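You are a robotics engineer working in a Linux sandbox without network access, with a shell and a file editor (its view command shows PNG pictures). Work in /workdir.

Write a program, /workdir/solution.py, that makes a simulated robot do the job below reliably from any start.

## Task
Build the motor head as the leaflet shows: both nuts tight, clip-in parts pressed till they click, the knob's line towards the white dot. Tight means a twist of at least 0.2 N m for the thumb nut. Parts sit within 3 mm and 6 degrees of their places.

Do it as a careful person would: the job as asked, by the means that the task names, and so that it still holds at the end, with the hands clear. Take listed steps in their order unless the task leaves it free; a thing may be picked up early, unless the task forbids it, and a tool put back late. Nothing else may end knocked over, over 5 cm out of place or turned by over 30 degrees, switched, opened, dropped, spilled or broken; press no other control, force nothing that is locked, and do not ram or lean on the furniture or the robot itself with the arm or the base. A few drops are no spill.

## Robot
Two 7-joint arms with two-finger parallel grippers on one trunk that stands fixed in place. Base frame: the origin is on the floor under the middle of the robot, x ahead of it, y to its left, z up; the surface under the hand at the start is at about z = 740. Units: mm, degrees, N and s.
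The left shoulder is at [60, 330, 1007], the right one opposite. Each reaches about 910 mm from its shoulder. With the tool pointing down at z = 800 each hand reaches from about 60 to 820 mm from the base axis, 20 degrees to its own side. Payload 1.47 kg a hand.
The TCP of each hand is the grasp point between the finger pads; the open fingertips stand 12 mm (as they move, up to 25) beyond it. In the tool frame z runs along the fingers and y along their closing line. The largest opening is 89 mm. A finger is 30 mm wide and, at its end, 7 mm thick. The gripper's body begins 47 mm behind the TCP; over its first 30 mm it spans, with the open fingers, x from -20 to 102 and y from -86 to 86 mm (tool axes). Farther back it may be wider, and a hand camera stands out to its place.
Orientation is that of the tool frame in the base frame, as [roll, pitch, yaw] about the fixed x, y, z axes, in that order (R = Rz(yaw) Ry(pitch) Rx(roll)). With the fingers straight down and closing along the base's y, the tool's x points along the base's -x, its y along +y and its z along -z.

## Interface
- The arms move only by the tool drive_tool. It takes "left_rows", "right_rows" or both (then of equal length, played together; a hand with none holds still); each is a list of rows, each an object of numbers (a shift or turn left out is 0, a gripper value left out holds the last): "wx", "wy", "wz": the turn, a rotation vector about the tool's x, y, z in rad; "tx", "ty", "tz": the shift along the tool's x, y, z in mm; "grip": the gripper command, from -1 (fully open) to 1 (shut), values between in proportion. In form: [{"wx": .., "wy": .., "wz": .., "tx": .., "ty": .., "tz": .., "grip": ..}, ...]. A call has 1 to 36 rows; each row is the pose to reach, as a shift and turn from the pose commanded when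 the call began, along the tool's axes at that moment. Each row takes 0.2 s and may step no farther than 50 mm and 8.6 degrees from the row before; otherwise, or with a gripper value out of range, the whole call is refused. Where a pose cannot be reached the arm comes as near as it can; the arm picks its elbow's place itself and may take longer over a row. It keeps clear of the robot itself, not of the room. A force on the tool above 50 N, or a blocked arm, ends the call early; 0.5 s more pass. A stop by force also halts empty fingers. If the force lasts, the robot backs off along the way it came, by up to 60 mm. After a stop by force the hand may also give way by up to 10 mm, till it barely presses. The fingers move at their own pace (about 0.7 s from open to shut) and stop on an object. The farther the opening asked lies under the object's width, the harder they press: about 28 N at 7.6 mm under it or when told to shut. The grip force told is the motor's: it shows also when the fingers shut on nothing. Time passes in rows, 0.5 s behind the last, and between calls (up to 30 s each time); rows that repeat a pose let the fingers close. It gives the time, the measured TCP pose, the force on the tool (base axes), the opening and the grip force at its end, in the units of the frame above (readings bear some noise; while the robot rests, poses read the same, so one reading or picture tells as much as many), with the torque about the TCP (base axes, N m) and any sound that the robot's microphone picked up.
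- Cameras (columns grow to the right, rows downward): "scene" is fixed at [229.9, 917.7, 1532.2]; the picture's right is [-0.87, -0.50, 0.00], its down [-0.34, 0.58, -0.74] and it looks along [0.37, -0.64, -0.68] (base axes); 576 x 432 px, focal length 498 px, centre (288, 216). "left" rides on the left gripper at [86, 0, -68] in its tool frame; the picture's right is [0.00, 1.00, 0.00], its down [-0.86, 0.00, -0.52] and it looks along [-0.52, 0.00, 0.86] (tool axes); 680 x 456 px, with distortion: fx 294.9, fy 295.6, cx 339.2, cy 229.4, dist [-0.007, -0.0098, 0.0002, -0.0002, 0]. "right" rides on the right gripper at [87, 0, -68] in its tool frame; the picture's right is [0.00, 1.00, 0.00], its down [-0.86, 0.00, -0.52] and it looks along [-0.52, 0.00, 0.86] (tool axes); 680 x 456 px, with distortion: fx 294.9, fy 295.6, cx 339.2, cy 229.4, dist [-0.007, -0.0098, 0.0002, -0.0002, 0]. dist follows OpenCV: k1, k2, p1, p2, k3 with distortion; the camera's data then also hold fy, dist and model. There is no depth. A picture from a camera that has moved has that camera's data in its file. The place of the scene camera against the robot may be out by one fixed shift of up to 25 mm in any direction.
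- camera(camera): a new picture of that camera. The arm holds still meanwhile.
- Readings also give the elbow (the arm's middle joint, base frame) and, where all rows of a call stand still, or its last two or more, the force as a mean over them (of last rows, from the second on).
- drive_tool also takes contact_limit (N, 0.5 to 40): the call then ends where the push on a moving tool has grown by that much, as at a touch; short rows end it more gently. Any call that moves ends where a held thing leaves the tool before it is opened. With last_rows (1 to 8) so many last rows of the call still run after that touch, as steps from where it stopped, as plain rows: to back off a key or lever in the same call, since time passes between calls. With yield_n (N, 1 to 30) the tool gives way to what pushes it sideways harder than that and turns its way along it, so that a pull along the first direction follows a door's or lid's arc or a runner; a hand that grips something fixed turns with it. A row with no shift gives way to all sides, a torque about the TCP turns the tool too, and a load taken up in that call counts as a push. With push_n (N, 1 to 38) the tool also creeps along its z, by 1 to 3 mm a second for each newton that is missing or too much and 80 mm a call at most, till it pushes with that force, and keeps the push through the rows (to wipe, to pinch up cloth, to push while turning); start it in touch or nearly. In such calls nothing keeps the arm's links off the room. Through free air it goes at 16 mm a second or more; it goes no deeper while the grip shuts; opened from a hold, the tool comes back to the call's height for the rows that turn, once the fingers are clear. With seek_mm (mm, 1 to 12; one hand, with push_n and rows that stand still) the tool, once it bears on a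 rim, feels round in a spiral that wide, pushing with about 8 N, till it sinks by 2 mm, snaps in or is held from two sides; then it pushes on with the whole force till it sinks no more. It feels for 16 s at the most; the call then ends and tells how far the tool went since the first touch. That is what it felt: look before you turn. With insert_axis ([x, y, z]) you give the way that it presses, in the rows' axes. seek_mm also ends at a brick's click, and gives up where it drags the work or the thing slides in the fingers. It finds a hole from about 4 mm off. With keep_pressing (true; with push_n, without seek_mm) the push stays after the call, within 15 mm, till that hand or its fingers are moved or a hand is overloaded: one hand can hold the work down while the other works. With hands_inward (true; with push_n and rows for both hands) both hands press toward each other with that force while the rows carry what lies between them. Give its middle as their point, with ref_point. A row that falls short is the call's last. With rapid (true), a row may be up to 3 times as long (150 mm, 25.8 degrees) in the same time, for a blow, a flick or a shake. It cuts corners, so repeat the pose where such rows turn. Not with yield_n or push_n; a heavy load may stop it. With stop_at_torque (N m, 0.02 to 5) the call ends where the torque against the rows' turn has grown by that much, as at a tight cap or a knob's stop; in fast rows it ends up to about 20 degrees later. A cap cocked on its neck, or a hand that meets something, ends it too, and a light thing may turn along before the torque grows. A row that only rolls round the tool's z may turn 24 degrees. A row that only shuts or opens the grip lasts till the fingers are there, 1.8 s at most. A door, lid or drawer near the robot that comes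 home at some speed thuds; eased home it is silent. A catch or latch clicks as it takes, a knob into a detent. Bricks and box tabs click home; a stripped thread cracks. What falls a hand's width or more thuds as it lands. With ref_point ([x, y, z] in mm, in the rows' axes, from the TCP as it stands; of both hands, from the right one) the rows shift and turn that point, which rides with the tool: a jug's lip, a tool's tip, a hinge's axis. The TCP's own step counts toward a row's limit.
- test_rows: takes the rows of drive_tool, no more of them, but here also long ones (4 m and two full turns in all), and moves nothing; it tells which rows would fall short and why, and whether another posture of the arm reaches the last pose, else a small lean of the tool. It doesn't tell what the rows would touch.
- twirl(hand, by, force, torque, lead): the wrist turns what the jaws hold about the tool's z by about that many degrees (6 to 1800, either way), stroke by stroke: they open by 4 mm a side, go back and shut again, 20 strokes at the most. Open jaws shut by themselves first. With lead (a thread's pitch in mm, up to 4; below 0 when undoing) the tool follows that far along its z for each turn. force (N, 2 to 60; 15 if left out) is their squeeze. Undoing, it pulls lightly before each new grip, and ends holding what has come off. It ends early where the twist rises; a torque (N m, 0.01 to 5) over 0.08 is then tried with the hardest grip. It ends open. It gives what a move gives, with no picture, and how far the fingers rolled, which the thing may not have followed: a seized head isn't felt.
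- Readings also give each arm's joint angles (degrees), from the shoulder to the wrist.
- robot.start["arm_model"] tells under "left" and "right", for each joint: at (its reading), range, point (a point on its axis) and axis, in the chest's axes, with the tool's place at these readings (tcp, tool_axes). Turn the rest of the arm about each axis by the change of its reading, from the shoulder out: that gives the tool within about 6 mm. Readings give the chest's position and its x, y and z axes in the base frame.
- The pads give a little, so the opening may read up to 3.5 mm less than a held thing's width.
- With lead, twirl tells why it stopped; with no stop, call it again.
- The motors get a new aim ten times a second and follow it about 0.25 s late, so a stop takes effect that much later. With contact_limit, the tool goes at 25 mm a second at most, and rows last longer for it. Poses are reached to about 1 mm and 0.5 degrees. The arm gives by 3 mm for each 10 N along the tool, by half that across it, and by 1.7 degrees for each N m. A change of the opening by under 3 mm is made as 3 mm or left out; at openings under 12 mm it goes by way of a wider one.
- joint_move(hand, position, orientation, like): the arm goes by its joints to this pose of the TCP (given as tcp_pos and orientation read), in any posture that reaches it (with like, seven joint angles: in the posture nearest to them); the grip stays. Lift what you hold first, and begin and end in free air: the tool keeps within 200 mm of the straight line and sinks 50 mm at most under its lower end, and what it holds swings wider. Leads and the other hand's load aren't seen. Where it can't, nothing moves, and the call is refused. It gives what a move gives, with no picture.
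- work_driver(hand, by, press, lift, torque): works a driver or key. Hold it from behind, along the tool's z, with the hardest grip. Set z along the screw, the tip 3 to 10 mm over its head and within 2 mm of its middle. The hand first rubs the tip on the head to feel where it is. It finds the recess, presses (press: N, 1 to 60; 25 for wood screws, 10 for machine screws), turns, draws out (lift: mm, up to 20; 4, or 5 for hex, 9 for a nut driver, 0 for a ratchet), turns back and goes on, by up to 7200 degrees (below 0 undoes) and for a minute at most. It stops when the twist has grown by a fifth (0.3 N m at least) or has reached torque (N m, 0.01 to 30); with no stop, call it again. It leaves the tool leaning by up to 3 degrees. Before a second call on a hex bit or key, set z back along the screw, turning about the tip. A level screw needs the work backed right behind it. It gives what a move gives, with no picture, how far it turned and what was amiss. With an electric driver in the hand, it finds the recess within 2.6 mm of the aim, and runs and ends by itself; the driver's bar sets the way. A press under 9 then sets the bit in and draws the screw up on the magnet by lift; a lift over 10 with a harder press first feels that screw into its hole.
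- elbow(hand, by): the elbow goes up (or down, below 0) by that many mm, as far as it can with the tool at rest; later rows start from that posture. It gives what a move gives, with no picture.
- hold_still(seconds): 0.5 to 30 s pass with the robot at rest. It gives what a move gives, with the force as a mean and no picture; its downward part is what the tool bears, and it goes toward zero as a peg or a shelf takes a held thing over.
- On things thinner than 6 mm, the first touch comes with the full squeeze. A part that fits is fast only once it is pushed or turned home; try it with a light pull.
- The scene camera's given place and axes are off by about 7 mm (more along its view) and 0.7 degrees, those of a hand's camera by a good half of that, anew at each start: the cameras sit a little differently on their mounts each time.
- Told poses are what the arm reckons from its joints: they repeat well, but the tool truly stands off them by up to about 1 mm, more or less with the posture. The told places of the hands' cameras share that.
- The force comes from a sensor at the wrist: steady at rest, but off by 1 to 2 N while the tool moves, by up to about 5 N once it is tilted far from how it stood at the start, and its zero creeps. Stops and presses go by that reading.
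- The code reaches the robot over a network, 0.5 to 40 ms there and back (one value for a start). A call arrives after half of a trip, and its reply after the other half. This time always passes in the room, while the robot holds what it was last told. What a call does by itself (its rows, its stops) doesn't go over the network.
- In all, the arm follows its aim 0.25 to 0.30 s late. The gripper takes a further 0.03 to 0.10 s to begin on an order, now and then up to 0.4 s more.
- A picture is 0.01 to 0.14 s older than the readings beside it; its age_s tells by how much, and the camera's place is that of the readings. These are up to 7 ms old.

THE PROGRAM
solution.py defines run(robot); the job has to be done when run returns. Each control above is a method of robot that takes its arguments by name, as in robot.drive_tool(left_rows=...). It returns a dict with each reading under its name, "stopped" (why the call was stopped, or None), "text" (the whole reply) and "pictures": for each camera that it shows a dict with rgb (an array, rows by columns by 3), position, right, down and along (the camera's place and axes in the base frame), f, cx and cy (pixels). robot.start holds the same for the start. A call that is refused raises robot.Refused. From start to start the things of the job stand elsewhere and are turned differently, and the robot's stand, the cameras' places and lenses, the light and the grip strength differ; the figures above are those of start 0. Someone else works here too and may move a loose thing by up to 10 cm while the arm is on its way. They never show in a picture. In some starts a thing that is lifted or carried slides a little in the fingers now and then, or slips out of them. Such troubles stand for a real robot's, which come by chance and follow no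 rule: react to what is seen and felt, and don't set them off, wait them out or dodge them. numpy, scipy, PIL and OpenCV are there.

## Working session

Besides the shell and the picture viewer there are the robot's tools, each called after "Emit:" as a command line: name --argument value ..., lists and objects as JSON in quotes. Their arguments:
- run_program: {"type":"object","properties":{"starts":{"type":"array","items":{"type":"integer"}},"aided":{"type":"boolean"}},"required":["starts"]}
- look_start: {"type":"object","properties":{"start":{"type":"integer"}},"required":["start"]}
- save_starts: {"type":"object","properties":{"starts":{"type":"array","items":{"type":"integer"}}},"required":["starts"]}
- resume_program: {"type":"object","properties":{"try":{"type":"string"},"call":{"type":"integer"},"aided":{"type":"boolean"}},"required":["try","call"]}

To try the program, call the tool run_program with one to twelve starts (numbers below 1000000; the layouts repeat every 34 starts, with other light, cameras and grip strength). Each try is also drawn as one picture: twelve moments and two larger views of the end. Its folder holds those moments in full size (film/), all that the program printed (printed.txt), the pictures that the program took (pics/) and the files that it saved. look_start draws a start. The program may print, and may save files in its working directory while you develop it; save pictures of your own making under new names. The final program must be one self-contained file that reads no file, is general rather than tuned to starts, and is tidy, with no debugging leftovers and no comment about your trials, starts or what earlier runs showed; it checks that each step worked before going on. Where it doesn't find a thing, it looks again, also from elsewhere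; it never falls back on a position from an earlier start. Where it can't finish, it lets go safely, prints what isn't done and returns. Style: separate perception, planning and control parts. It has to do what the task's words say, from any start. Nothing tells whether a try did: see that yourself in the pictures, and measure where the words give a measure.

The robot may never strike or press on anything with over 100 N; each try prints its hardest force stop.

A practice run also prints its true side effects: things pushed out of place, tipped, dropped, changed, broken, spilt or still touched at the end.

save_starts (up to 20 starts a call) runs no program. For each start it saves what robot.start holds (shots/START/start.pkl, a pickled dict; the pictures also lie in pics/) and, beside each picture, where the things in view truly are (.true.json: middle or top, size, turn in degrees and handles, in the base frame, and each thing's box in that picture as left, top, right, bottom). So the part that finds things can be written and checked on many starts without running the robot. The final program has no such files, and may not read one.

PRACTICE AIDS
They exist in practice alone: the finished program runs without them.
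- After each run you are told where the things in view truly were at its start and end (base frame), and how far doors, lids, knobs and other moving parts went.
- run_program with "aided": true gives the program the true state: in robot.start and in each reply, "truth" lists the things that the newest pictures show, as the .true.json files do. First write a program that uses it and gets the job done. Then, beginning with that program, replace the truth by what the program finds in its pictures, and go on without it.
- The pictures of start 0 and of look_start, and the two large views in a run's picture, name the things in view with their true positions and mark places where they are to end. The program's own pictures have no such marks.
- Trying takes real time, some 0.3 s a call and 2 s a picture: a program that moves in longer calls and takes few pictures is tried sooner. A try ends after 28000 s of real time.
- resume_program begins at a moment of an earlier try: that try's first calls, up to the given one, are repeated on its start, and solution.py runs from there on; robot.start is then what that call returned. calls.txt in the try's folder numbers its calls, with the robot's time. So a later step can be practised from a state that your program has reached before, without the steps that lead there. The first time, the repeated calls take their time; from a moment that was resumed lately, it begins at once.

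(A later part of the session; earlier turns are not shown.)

```bash
cd /workdir && cat src/00*.py src/10_geometry.py src/20_catalogue.py
```

```text
"""Builds the motor head of the leaflet with a two-armed robot.

Parts of this file: geometry, the catalogue of parts, perception, planning, control and the job.
Lengths are in mm, angles in degrees, forces in N; a pose is a 4 x 4 matrix.
"""
import copy
import functools
import itertools
import re
from dataclasses import dataclass, field

import cv2
import numpy as np
from scipy import ndimage
from scipy.spatial.transform import Rotation

# ======================================================================================
# Geometry
# ======================================================================================

X, Y, Z = np.eye(3)


def pose(rotation=np.eye(3), position=(0, 0, 0)):
    matrix = np.eye(4)
    matrix[:3, :3], matrix[:3, 3] = rotation, position
    return matrix


def shift(x=0.0, y=0.0, z=0.0):
    return pose(position=(x, y, z))


def turn(axis, degrees):
    return pose(cv2.Rodrigues(np.radians(degrees) * np.asarray(axis, float))[0])


def inverse(matrix):
    return np.linalg.inv(matrix)


def moved(matrix, points):
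    return np.asarray(points) @ matrix[:3, :3].T + matrix[:3, 3]


def unit(vectors):
    return vectors / np.maximum(np.linalg.norm(vectors, axis=-1, keepdims=True), 1e-9)


def dot(a, b):
    return np.einsum("...i,...i->...", a, b)


def rotation_vector(matrix):
    return Rotation.from_matrix(matrix[:3, :3]).as_rotvec()


def angle_between(a, b):
    cosine = (np.trace(a[:3, :3].T @ b[:3, :3]) - 1) / 2
    return float(np.degrees(np.arccos(np.clip(cosine, -1, 1))))


def distance(a, b):
    return float(np.linalg.norm(a[:3, 3] - b[:3, 3]))


def lean(matrix):
    """Angle between the pose's z axis and the vertical."""
    return float(np.degrees(np.arccos(np.clip(matrix[2, 2], -1, 1))))


def heading(vector):
    return float(np.degrees(np.arctan2(vector[1], vector[0])))


def between(a, b, share):
    """The pose a given share of the way from a to b."""
    spin = cv2.Rodrigues(rotation_vector(inverse(a) @ b) * share)[0]
    return pose(a[:3, :3] @ spin, a[:3, 3] + share * (b[:3, 3] - a[:3, 3]))


def twisted(matrix, twist, centre):
    """The pose after a small shift and a turn (rad) about a centre, both in the outer frame."""
    spin = cv2.Rodrigues(np.asarray(twist[3:], float))[0]
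    return pose(spin, centre + twist[:3] - spin @ centre) @ matrix


class Solid:
    """An upright box or cylinder, which may be hollow. One of no height is a mark on a face."""

    def __init__(self, size, z, colour, at=(0, 0), hole=None, bevel=0.0, edges=True):
        self.round = np.isscalar(size)
        self.half = np.append(np.broadcast_to(size, 2), z[1] - z[0]) / 2
        self.centre = np.array([at[0], at[1], (z[0] + z[1]) / 2], float)
        self.hole = None if hole is None else np.broadcast_to(hole, 2) / 2
        self.colour, self.bevel, self.edges = colour, bevel, edges
        self.flat = z[1] == z[0]

    def _across(self, local, half):
        """Signed distance from an outline of this solid's kind, seen along z."""
        if self.round:
            return np.hypot(local[..., 0], local[..., 1]) - half[0]
        a, b = np.abs(local[..., 0]) - half[0], np.abs(local[..., 1]) - half[1]
        return np.hypot(np.maximum(a, 0), np.maximum(b, 0)) + np.minimum(np.maximum(a, b), 0)

    def clearance(self, points):
        local = points - self.centre
        side = self._across(local, self.half)
        if self.hole is not None:
            side = np.maximum(side, -self._across(local, self.hole))
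        end = np.abs(local[..., 2]) - self.half[2]
        return np.hypot(np.maximum(side, 0), np.maximum(end, 0)) + np.minimum(np.maximum(side, end), 0)

    def _span(self, start, ray, half):
        """Where rays enter and leave the endless prism over an outline."""
        if self.round:
            a = ray[:, 0] ** 2 + ray[:, 1] ** 2 + 1e-12
            b = (start[..., 0] * ray[:, 0] + start[..., 1] * ray[:, 1]) / a
            square = b * b - (start[..., 0] ** 2 + start[..., 1] ** 2 - half[0] ** 2) / a
            root = np.sqrt(np.maximum(square, 0))
            return -b - root, -b + root
        middle, reach = -start[..., :2] / ray[:, :2], half[:2] / np.abs(ray[:, :2])
        return (middle - reach).max(1), (middle + reach).min(1)

    def hit(self, start, ray):
        """How far rays go till they meet this solid (inf where they miss it)."""
        start = start - self.centre
        near, far = self._span(start, ray, self.half)
        middle, reach = -start[..., 2] / ray[:, 2], max(self.half[2], 0.02) / np.abs(ray[:, 2])
        near = np.maximum(np.maximum(near, middle - reach), 0)
        far = np.minimum(far, middle + reach)
        if self.hole is not None:
            into, out = self._span(start, ray, self.hole)
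            near = np.where((into <= near) & (near < out), out, near)
        return np.where(near < far, near, np.inf)

    def _outline(self, half, spacing):
        """Points along an outline, with their outward normals."""
        if self.round:
            count = max(12, int(2 * np.pi * half[0] / spacing))
            angles = (np.arange(count) + 0.5) * 2 * np.pi / count
            normals = np.stack([np.cos(angles), np.sin(angles), 0 * angles], 1)
            return normals * half[0], normals
        points, normals = [], []
        for normal, along, out, length in ((X, Y, half[0], half[1]), (Y, X, half[1], half[0])):
            for sign, step in itertools.product((1, -1), spread(length, spacing)):
                points.append(sign * out * normal + step * along)
                normals.append(sign * normal)
        return np.array(points), np.array(normals)

    def edge_samples(self, spacing):
        """Rows of (point on the edge's core, the normals of its two faces, rounding radius)."""
        rows = []

        def add(points, first, second, radius):
            points, first, second = np.broadcast_arrays(points + self.centre, first, second)
            rows.append(np.c_[points, first, second, np.full(len(points), radius)])

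        core = self.half - self.bevel
        points, normals = self._outline(core, spacing)
        for up in (1,) if self.flat else (1, -1):
            add(points + up * core[2] * Z, up * Z, normals, self.bevel)
            if self.hole is not None:
                inner, outward = self._outline(self.hole, spacing)
                add(inner + up * self.half[2] * Z, up * Z, -outward, 0.0)
        if not self.round and self.half[2] > 2:
            heights = spread(core[2], spacing)[:, None] * Z
            for a, b in itertools.product((1, -1), repeat=2):
                add(heights + core * (a, b, 0), a * X, b * Y, self.bevel)
        return np.vstack(rows)

    def surface_samples(self, spacing):
        """Points spread over the faces, and their normals."""
        points, normals = [], []
        outlines = [(self.half, 1)] + ([(self.hole, -1)] if self.hole is not None else [])
        for half, sign in [] if self.flat else outlines:
            ring, outward = self._outline(half, spacing)
            for height in spread(self.half[2], spacing):
                points.append(ring + height * Z)
                normals.append(sign * outward)
        face = np.array([(x, y, 0) for x in spread(self.half[0], spacing) for y in spread(self.half[1], spacing)])
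        if self.hole is not None:
            face = np.vstack([face[self._across(face, self.hole) > 0.5],
                              self._outline((self.hole + self.half[:2]) / 2, 2 * spacing)[0]])
        face = face[self._across(face, self.half) < 0]
        for up in (1,) if self.flat else (1, -1):
            points.append(face + up * self.half[2] * Z)
            normals.append(np.tile(up * Z, (len(face), 1)))
        return np.vstack(points) + self.centre, np.vstack(normals)

    def hull_points(self):
        """Corners of the solid's convex hull."""
        if self.round:
            angles = np.arange(24) * np.pi / 12
            ring = np.stack([np.cos(angles), np.sin(angles), 0 * angles], 1) * self.half[0]
        else:
            ring = np.array([(1, 1, 0), (1, -1, 0), (-1, -1, 0), (-1, 1, 0)]) * self.half
        return np.vstack([ring + self.half[2] * Z, ring - self.half[2] * Z]) + self.centre


def spread(half, spacing):
    """Evenly spread values between -half and half."""
    count = max(1, int(round(2 * half / spacing)))
    return (np.arange(count) + 0.5) * 2 * half / count - half


class Shape:
    """A rigid union of solids, with points sampled on its edges and faces."""

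    def __init__(self, solids, spacing=3.0):
        self.solids = solids
        self.bulk = [s for s in solids if not s.flat]
        self.hull = np.vstack([s.hull_points() for s in solids])
        self.low, self.high = self.hull.min(0), self.hull.max(0)
        self.centre = (self.low + self.high) / 2
        self.radius = float(np.linalg.norm(self.hull - self.centre, axis=1).max())
        edges, faces = [], []
        for index, solid in enumerate(solids):
            others = [s for s in self.bulk if s is not solid]
            if solid.edges:
                rows = solid.edge_samples(spacing)
                first, second = rows[:, 3:6], rows[:, 6:9]
                corner = rows[:, :3] + rows[:, 9:] * (first + second)
                bare = self._outside(others, corner + 0.3 * (first - second))
                if not solid.flat:
                    bare &= self._outside(others, corner + 0.3 * (second - first))
                edges.append(np.c_[rows, np.full(len(rows), index)][bare])
            points, normals = solid.surface_samples(spacing)
            marks = [s for s in solids[index + 1:] if s.flat]
            bare = self._outside(others, points + 0.2 * normals) & self._outside(marks, points, 0.05)
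            faces.append(np.c_[points, normals, np.full(len(points), index)][bare])
        self.edges = np.vstack(edges) if edges else np.zeros((0, 11))
        faces = np.vstack(faces)
        self.points, self.normals, self.owner = faces[:, :3], faces[:, 3:6], faces[:, 6].astype(int)
        self.spacing = spacing

    @staticmethod
    def _outside(solids, points, margin=0.0):
        free = np.ones(len(points), bool)
        for solid in solids:
            free &= solid.clearance(points) > margin
        return free

    def clearance(self, points):
        return np.min([solid.clearance(points) for solid in self.bulk], 0)

    def hit(self, start, ray):
        ray = np.where(np.abs(ray) < 1e-9, 1e-9, ray)
        return np.min([solid.hit(start, ray) for solid in self.bulk], 0)

    def contours(self, eye):
        """The edges that face an eye: points, tangents, probes just off the solid, solid indices, outline flags."""
        core, first, second = self.edges[:, :3], self.edges[:, 3:6], self.edges[:, 6:9]
        radius, owner = self.edges[:, 9:10], self.edges[:, 10].astype(int)
        sight, tangent, middle = unit(eye - core), np.cross(first, second), unit(first + second)
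        mark = np.array([s.flat for s in self.solids])[owner]
        front, other = dot(first, sight) > 0, dot(second, sight) > 0
        outline = (front != other) & ~mark
        grazing = unit(np.cross(tangent, sight))
        grazing *= np.sign(dot(grazing, middle))[:, None]
        normal = np.where(outline[:, None], grazing, middle)
        keep = (front | (other & ~mark)) & (np.abs(dot(tangent, sight)) < 0.95)
        probe = core + radius * (first + second) + 0.3 * middle
        parts = [[a[keep] for a in (core + radius * normal, tangent, probe, owner, outline)]]
        for index, solid in enumerate(self.solids):
            towards = (eye - solid.centre) * (1, 1, 0)
            span = np.linalg.norm(towards)
            if solid.round and solid.edges and solid.half[2] > 1.5 and span > 1.2 * solid.half[0]:
                heights = spread(solid.half[2] - solid.bevel, self.spacing)[:, None] * Z
                for sign in (1, -1):
                    side = turn(Z, sign * np.degrees(np.arccos(solid.half[0] / span)))[:3, :3] @ towards / span
                    line = solid.centre + heights + side * solid.half[0]
                    parts.append([line, np.tile(Z, (len(line), 1)), line + 0.3 * side,
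                                  np.full(len(line), index), np.ones(len(line), bool)])
        return [np.concatenate(column) for column in zip(*parts)]


# ======================================================================================
# Catalogue: what the things look like, how they may lie, where they are held and where they belong
# ======================================================================================

ORANGE, RED, YELLOW, GREEN, BLUE, NAVY, WHITE, GREY, SLATE, BLACK, TABLE, ANY, PRINT = range(13)

TABLE_TOP, TABLE_WIDTH = 740.0, 1350.0
OPEN = 88.8
CLIP = dict(clips=True, push=45.0)

UPRIGHT, UPSIDE_DOWN = np.eye(4), turn(X, 180)
ON_X_SIDE, ON_Y_SIDE = turn(Y, 90), turn(X, 90)


@dataclass(eq=False)
class Grip:
    """A place to hold a part: the pads close along an axis of the part, on a patch of its faces."""
    axis: np.ndarray
    width: float
    centre: tuple
    patch: tuple             # the patch's size across and along the part's z; a line on a round face
    penalty: float = 0.0
    headings: int = 1        # in how many directions about the part's z the same grip can be taken
    steepest: float = 180.0  # how far the tool may lean from the part's z


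@dataclass(eq=False)
class Kind:
    """One kind of thing. Its frame has z along the way it is put in, and the origin at its foot."""
    name: str
    shape: Shape
    colour: int
    order: int = 1           # how often it looks the same in one turn about z; 0 if it is round
    rests: tuple = (UPRIGHT,)
    rare_rests: tuple = ()
    reversible: bool = False
    grips: tuple = ()
    entry: float = 0.0       # its way from the mouth of its place down to its seat
    squeeze: float = OPEN    # how far under its width the jaws are told to shut
    push: float = 0.0        # the most force with which the fingertips press it home; 0 if it is set down by hand
    push_point: tuple = (0, 0)
    push_opening: int = 0    # of the fingers as they press
    clips: bool = False

    def resting(self, rest):
        """The pose in which it lies so on the table, with its middle over the origin."""
        centred = rest @ shift(*-self.shape.centre)
        return shift(z=TABLE_TOP - moved(centred, self.shape.hull)[:, 2].min()) @ centred

    def symmetries(self, steps=12):
        """The turns that leave it looking the same."""
        count = self.order or steps
        turns = [turn(Z, 360 * k / count) for k in range(count)]
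        if self.reversible:
            turns += [t @ shift(z=self.shape.high[2]) @ UPSIDE_DOWN for t in turns]
        return turns


@dataclass(eq=False)
class Thing:
    kind: Kind
    pose: np.ndarray

    @property
    def centre(self):
        return moved(self.pose, self.kind.shape.centre)


def clearance(points, things, limit=30.0):
    """How far points are from the nearest of some things, up to a limit; below 0 inside one."""
    flat = points.reshape(-1, 3)
    nearest = np.full(len(flat), limit)
    low, high = flat.min(0) - limit, flat.max(0) + limit
    for thing in things:
        shape, centre = thing.kind.shape, thing.centre
        if (centre + shape.radius > low).all() and (centre - shape.radius < high).all():
            local = moved(inverse(thing.pose), flat)
            near = (np.abs(local - shape.centre) < shape.high - shape.centre + limit).all(1)
            if near.any():
                nearest[near] = np.minimum(nearest[near], shape.clearance(local[near]))
    return nearest.reshape(points.shape[:-1])


def mirrored(make):
    return [make(1), make(-1)]


def mark(size, z, colour, at=(0, 0), **options):
    return Solid(size, (z, z), colour, at, **options)


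DECK_FLOOR, WELL_FLOOR, COVER_TOP = 8.0, 12.0, 132.0

DECK = Kind("deck", Shape([
    Solid(241, (0, DECK_FLOOR), BLACK, edges=False),
    Solid(247, (7, 16), ORANGE, hole=241),
    Solid(139, (DECK_FLOOR, 30), BLACK, hole=133),
    Solid(133, (DECK_FLOOR, WELL_FLOOR), BLACK, edges=False),
    Solid(55.5, (WELL_FLOOR, 14.5), BLACK, hole=49.6),
    *mirrored(lambda s: Solid((29.4, 63.6), (DECK_FLOOR, 26), BLACK, (86 * s, 0), hole=(23.3, 57.6))),
    Solid((67.5, 23.3), (DECK_FLOOR, 18), BLACK, (0, -86), hole=(61.5, 17.5)),
    Solid((71.4, 27.3), (DECK_FLOOR, 26), BLACK, (0, 87), hole=(65.3, 21.3)),
    Solid(31, (DECK_FLOOR, 22), WHITE, (-62, -62), hole=24),
    Solid((29.4, 29.4), (DECK_FLOOR, 18), WHITE, (62, -62), hole=(23.2, 23.2)),
    *mirrored(lambda s: Solid((36, 34), (0, 15), BLACK, (142 * s, 0), bevel=2)),
    *mirrored(lambda s: mark(11, 15, BLACK, (144 * s, 0))),
    *mirrored(lambda s: Solid(14, (DECK_FLOOR, 138), BLACK, (61 * s, 61))),
    *mirrored(lambda s: Solid(6, (138, 156), ANY, (61 * s, 61))),
], 4), BLACK)

COVER = Kind("cover", Shape([
    Solid(232, (0, 6), BLACK, edges=False),
    Solid(237, (6, 18), ORANGE),
    *[Solid(229 - 5.5 * k, (18 + 28 * k, 46 + 28 * k), BLACK, edges=False) for k in range(4)],
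    Solid(210, (COVER_TOP - 2, COVER_TOP), BLACK),
    Solid(52, (COVER_TOP, 148.5), BLACK, hole=44),
    Solid(5.7, (COVER_TOP, 143), ANY, (44, -58)),
    mark((33, 40), COVER_TOP, ORANGE, (-42, -60), hole=(24, 31)),
    mark(5.4, COVER_TOP, WHITE, (44, -35)),
    mark(10.5, COVER_TOP, BLACK, (0, -78)),
    *mirrored(lambda s: mark(7.8, COVER_TOP, BLACK, (61 * s, 61))),
    *mirrored(lambda s: mark((15, 24), COVER_TOP, BLACK, (70 * s, 0))),
], 4), BLACK, grips=(Grip(Y, 52, (0, 0, 140.5), (0, 16), headings=24, steepest=30),), entry=18)

RACK = Kind("rack", Shape([
    Solid((200, 40), (0, 22), SLATE, bevel=1.5),
    Solid((226, 30), (0, 3), ANY, edges=False),
    *[mark(size, 22, BLACK, (x, 0)) for size, x in ((11, -84), (11, -27), (10.2, 25), ((23.3, 30.4), 77))],
]), SLATE)

LEAFLET = Kind("leaflet", Shape([Solid((420, 301), (-3, 0), PRINT)], 10), WHITE, rests=(turn(X, 60),))

LEAFLET_FOOT = Kind("leaflet's foot", Shape([Solid((420, 190), (0, 3), PRINT, (0, 95))], 20), WHITE)
FOOT_UNDER_LEAFLET = shift(y=-150.5) @ turn(X, -60)

POST = Kind("cord post", Shape([
    Solid(9.4, (0, 13), ORANGE, bevel=1), Solid(15.7, (13, 39), ORANGE), Solid(25, (39, 45), ORANGE, bevel=2),
], 2), ORANGE, order=0, rests=(turn(Y, 80),), rare_rests=(UPSIDE_DOWN,),
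    grips=(Grip(Y, 25, (0, 0, 42), (0, 5)),), entry=13, **CLIP)

BOARD = Kind("speed board", Shape([
    Solid((60, 16), (0, 10.5), BLACK, bevel=1), Solid((68, 2), (10.5, 56), GREEN, (0, 3)),
    Solid((26, 10), (20, 50), ANY, (15, -3)), Solid((19, 7), (41, 51), YELLOW, (-18, -1.5)),
]), GREEN, rests=(UPRIGHT, ON_Y_SIDE), rare_rests=(turn(X, -95),),
    grips=(Grip(X, 68, (0, 3, 34), (2, 44)),), entry=10, push_point=(0, 3), **CLIP)

CAPACITOR = Kind("capacitor", Shape([
    Solid(22, (0, 46), NAVY, bevel=1), mark(19, 46, WHITE),
], 2), NAVY, order=0, rests=(UPRIGHT, ON_X_SIDE), rare_rests=(UPSIDE_DOWN,),
    grips=(Grip(Y, 22, (0, 0, 23), (0, 44)), Grip(Z, 46, (0, 0, 23), (14, 14), 3)), entry=14, **CLIP)

RELAY = Kind("relay", Shape([
    Solid((22, 22), (0, 30), YELLOW, bevel=1.5),
], 2), YELLOW, order=4, rests=(UPRIGHT, ON_X_SIDE), reversible=True,
    grips=(Grip(Y, 22, (0, 0, 15), (19, 27)), Grip(Z, 30, (0, 0, 15), (19, 19), 3)), entry=10, **CLIP)

SILENCER = Kind("silencer", Shape([
    Solid((22, 56), (0, 66), GREY, bevel=2),
]), GREY, order=2, rare_rests=(ON_X_SIDE, ON_Y_SIDE), reversible=True,
    grips=(Grip(X, 22, (0, 0, 33), (52, 62)), Grip(Y, 56, (0, 0, 33), (18, 62), 4)), entry=18,
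    squeeze=6, push=6)

FILTER = Kind("exhaust filter", Shape([
    Solid((64, 20), (0, 60), GREEN, hole=None, bevel=1),
    Solid((52, 20.6), (6, 52), ANY, edges=False),
]), GREEN, order=2, rare_rests=(ON_X_SIDE, ON_Y_SIDE),
    grips=(Grip(Y, 20, (0, 0, 30), (60, 58)), Grip(X, 64, (0, 0, 30), (18, 58), 4)), entry=18,
    push=30)

GASKET = Kind("gasket", Shape([
    Solid(92, (0, 10), RED, hole=59, bevel=1),
]), RED, order=0, reversible=True, grips=(Grip(Y, 20.6, (0, 35.7, 5), (24, 9)),), entry=8, squeeze=6)

MOTOR = Kind("motor", Shape([
    Solid(129.4, (0, 39), ANY), Solid(122.2, (39, 44.5), ANY),
    Solid((80, 44), (44.5, 78), BLACK, edges=False), Solid((62, 60), (44.5, 78), BLACK, edges=False),
    Solid(56, (78, 88), ANY, edges=False), Solid((118, 14), (78, 90), ANY, edges=False),
    Solid((95.5, 27), (88, 98), BLACK, bevel=1), *mirrored(lambda s: Solid(9, (98, 100), WHITE, (37 * s, 0))),
    Solid(29.6, (98, 112.5), ANY, bevel=0.8), mark(27, 112.5, WHITE, edges=False),
], 2.5), BLACK, order=2, grips=(Grip(Y, 60, (0, 0, 61), (30, 30), steepest=45),), entry=9, push=10)

MOUNT = Kind("motor mount", Shape([
    Solid(42, (0, 15), BLUE, hole=30.5, bevel=1),
], 2), BLUE, order=0, rare_rests=(ON_X_SIDE,), reversible=True,
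    grips=(Grip(Y, 42, (0, 0, 7.5), (0, 14)),), entry=14.5, squeeze=2, push=30, push_opening=31)

NUT = Kind("thumb nut", Shape([
    Solid(13.7, (0, 7), ANY), Solid(27, (7, 18), WHITE, bevel=1), mark(6, 18, BLACK),
], 2), WHITE, order=0, rare_rests=(UPSIDE_DOWN,), grips=(Grip(Y, 27, (0, 0, 12.5), (0, 10)),), entry=16, push=3)

LAMP = Kind("pilot lens", Shape([
    Solid(8.6, (0, 11.7), BLACK, bevel=1), Solid(14, (11.7, 17), GREEN), Solid(14, (13, 22.3), GREEN, bevel=2.5),
], 1.5), GREEN, order=0, rests=(ON_X_SIDE,), rare_rests=(UPSIDE_DOWN,),
    grips=(Grip(Y, 14, (0, 0, 16), (0, 8)),), entry=11.7, **CLIP)

ROCKER = Kind("rocker", Shape([
    Solid((21.5, 28.7), (0, 16.8), BLACK), Solid((26, 33), (16.8, 19), BLACK), Solid((18, 25), (19, 25), RED, bevel=1),
], 2), RED, order=2, rests=(UPRIGHT, turn(Y, 82), turn(X, 82)), rare_rests=(UPSIDE_DOWN,),
    grips=(Grip(X, 26, (0, 0, 18), (33, 2)), Grip(Y, 33, (0, 0, 18), (26, 2))), entry=14.5, **CLIP)

KNOB = Kind("knob", Shape([
    Solid(29, (0, 17.8), GREY, bevel=1.5), mark((3, 13), 17.8, WHITE, (0, 7)),
], 1.5), GREY, rare_rests=(UPSIDE_DOWN, ON_X_SIDE),
    grips=(Grip(Y, 29.7, (0, 0, 9), (0, 15), headings=24),), entry=10, **CLIP)

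PAD = Kind("air filter pad", Shape([
    Solid(41, (0, 15), YELLOW, bevel=1.5),
], 2), YELLOW, order=0, rare_rests=(ON_X_SIDE,), reversible=True,
    grips=(Grip(Y, 41, (0, 0, 7.5), (0, 13)),), entry=16.5, squeeze=5, push=6)

CAP = Kind("vent cap", Shape([
    Solid(59, (0, 15), ORANGE, bevel=2), mark(6, 15, BLACK), mark(42, 15, ANY, hole=30, edges=False),
], 2.5), ORANGE, order=0, rare_rests=(UPSIDE_DOWN,), grips=(Grip(Y, 59, (0, 0, 7.5), (0, 13)),), entry=10, **CLIP)

HANDLE = Kind("handle", Shape([
    Solid((160, 26), (49.5, 63.5), ORANGE, bevel=3),
    *mirrored(lambda s: Solid((20, 26), (8.6, 49.5), ORANGE, (70 * s, 0), bevel=2)),
    *mirrored(lambda s: Solid((13.4, 22), (0, 8.6), ORANGE, (70 * s, 0), bevel=1)),
]), ORANGE, order=2, rests=(UPRIGHT, ON_Y_SIDE), rare_rests=(UPSIDE_DOWN,),
    grips=(Grip(Y, 26, (0, 0, 56.5), (60, 9)), Grip(X, 20, (70, 0, 28), (22, 38), 10)), entry=8.6, **CLIP)

# Everything on the table. Of things alike in colour the larger come first, so that no small one is seen in a large one.
LANDMARKS = (LEAFLET, COVER, DECK, RACK, GASKET, HANDLE, FILTER, MOTOR)
SMALL_PARTS = (BOARD, SILENCER, SILENCER, CAP, PAD, MOUNT, RELAY, CAPACITOR, POST, POST, NUT, NUT, KNOB, ROCKER, LAMP)

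# Places in the rack in which a part stands upright.
NESTS = ((POST, shift(-84, 0, 9)), (POST, shift(-27, 0, 9)), (LAMP, shift(25, 0, 10.3)), (ROCKER, shift(77, 0, 5.2)))

# The leaflet's steps in their order: the part, what it goes onto, and its seat in that thing's frame.
STEPS = (
    (POST, DECK, shift(-144, 0, 2)), (POST, DECK, shift(144, 0, 2)),
    (BOARD, DECK, shift(0, -86, DECK_FLOOR)),
    (CAPACITOR, DECK, shift(-62, -62, DECK_FLOOR)), (RELAY, DECK, shift(62, -62, DECK_FLOOR)),
    (SILENCER, DECK, shift(-86, 0, DECK_FLOOR)), (SILENCER, DECK, shift(86, 0, DECK_FLOOR)),
    (FILTER, DECK, shift(0, 87, DECK_FLOOR)),
    (GASKET, DECK, shift(0, 0, WELL_FLOOR)),
    (MOTOR, DECK, shift(0, 0, WELL_FLOOR + 9.5)),
    (MOUNT, MOTOR, shift(0, 0, 98)),
    (COVER, DECK, shift(0, 0, DECK_FLOOR)),
    (NUT, COVER, shift(-61, 61, COVER_TOP)), (NUT, COVER, shift(61, 61, COVER_TOP)),
    (LAMP, COVER, shift(0, -78, COVER_TOP - 11.7)), (ROCKER, COVER, shift(-42, -60, COVER_TOP - 15)),
    (KNOB, COVER, shift(44, -58, COVER_TOP + 1)),
    (PAD, COVER, shift(0, 0, COVER_TOP)),
    (CAP, COVER, shift(0, 0, COVER_TOP + 6)),
    (HANDLE, COVER, shift(0, 0, COVER_TOP - 8.6)),
)


def fingertip(opening):
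    """How far the fingertips stand beyond the TCP."""
    return np.sqrt(55.0 ** 2 - (opening / 2 - 9) ** 2) - 30.04


@functools.lru_cache(maxsize=None)
def hand_kind(opening):
    """The gripper, its camera and the wrist in the tool frame."""
    tip, side = fingertip(opening), opening / 2

    def finger(s):
        return [Solid((31, 7), (tip - 42, tip), BLACK, (0, s * (side + 3.5))),
                Solid((17, 12), (tip - 42, tip - 7), BLACK, (0, s * (side + 6)), edges=False),
                Solid((28, 22), (tip - 58, tip - 34), BLACK, (0, s * (side + 8)), edges=False),
                Solid((28, side + 42), (tip - 85, tip - 52), BLACK, (0, s * (side + 42) / 2), edges=False)]
    return Kind("hand", Shape([
        *finger(1), *finger(-1),
        Solid((56, 100), (-80, -46), BLACK, edges=False), Solid((78, 100), (-150, -80), BLACK, edges=False),
        Solid((34, 38), (-132, -83), BLACK, (-46, 0), edges=False),
        Solid((46, 46), (-105, -60), BLACK, (90, 0), edges=False),
        Solid((70, 30), (-165, -105), BLACK, (65, 0), edges=False),
        Solid(96, (-290, -150), ANY, edges=False),
    ], 6), BLACK)


def fingertip_kind():
    """The ends of the open fingers, by which a hand's camera finds out how it sits."""
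    tip, side = 11.45, OPEN / 2
    return Kind("fingertips", Shape([solid for s in (1, -1) for solid in (
        Solid((30.9, 5), (tip - 9, tip), BLACK, (0.6, s * (side + 4.5))),
        Solid((29.1, 2), (tip - 9, tip - 0.9), BLACK, (0.6, s * (side + 1))),
        Solid((30.9, 7), (tip - 39, tip - 9), BLACK, (0.6, s * (side + 3.5)), edges=False))], 1), BLACK)cat: 'src/00*.py': No such file or directory
```

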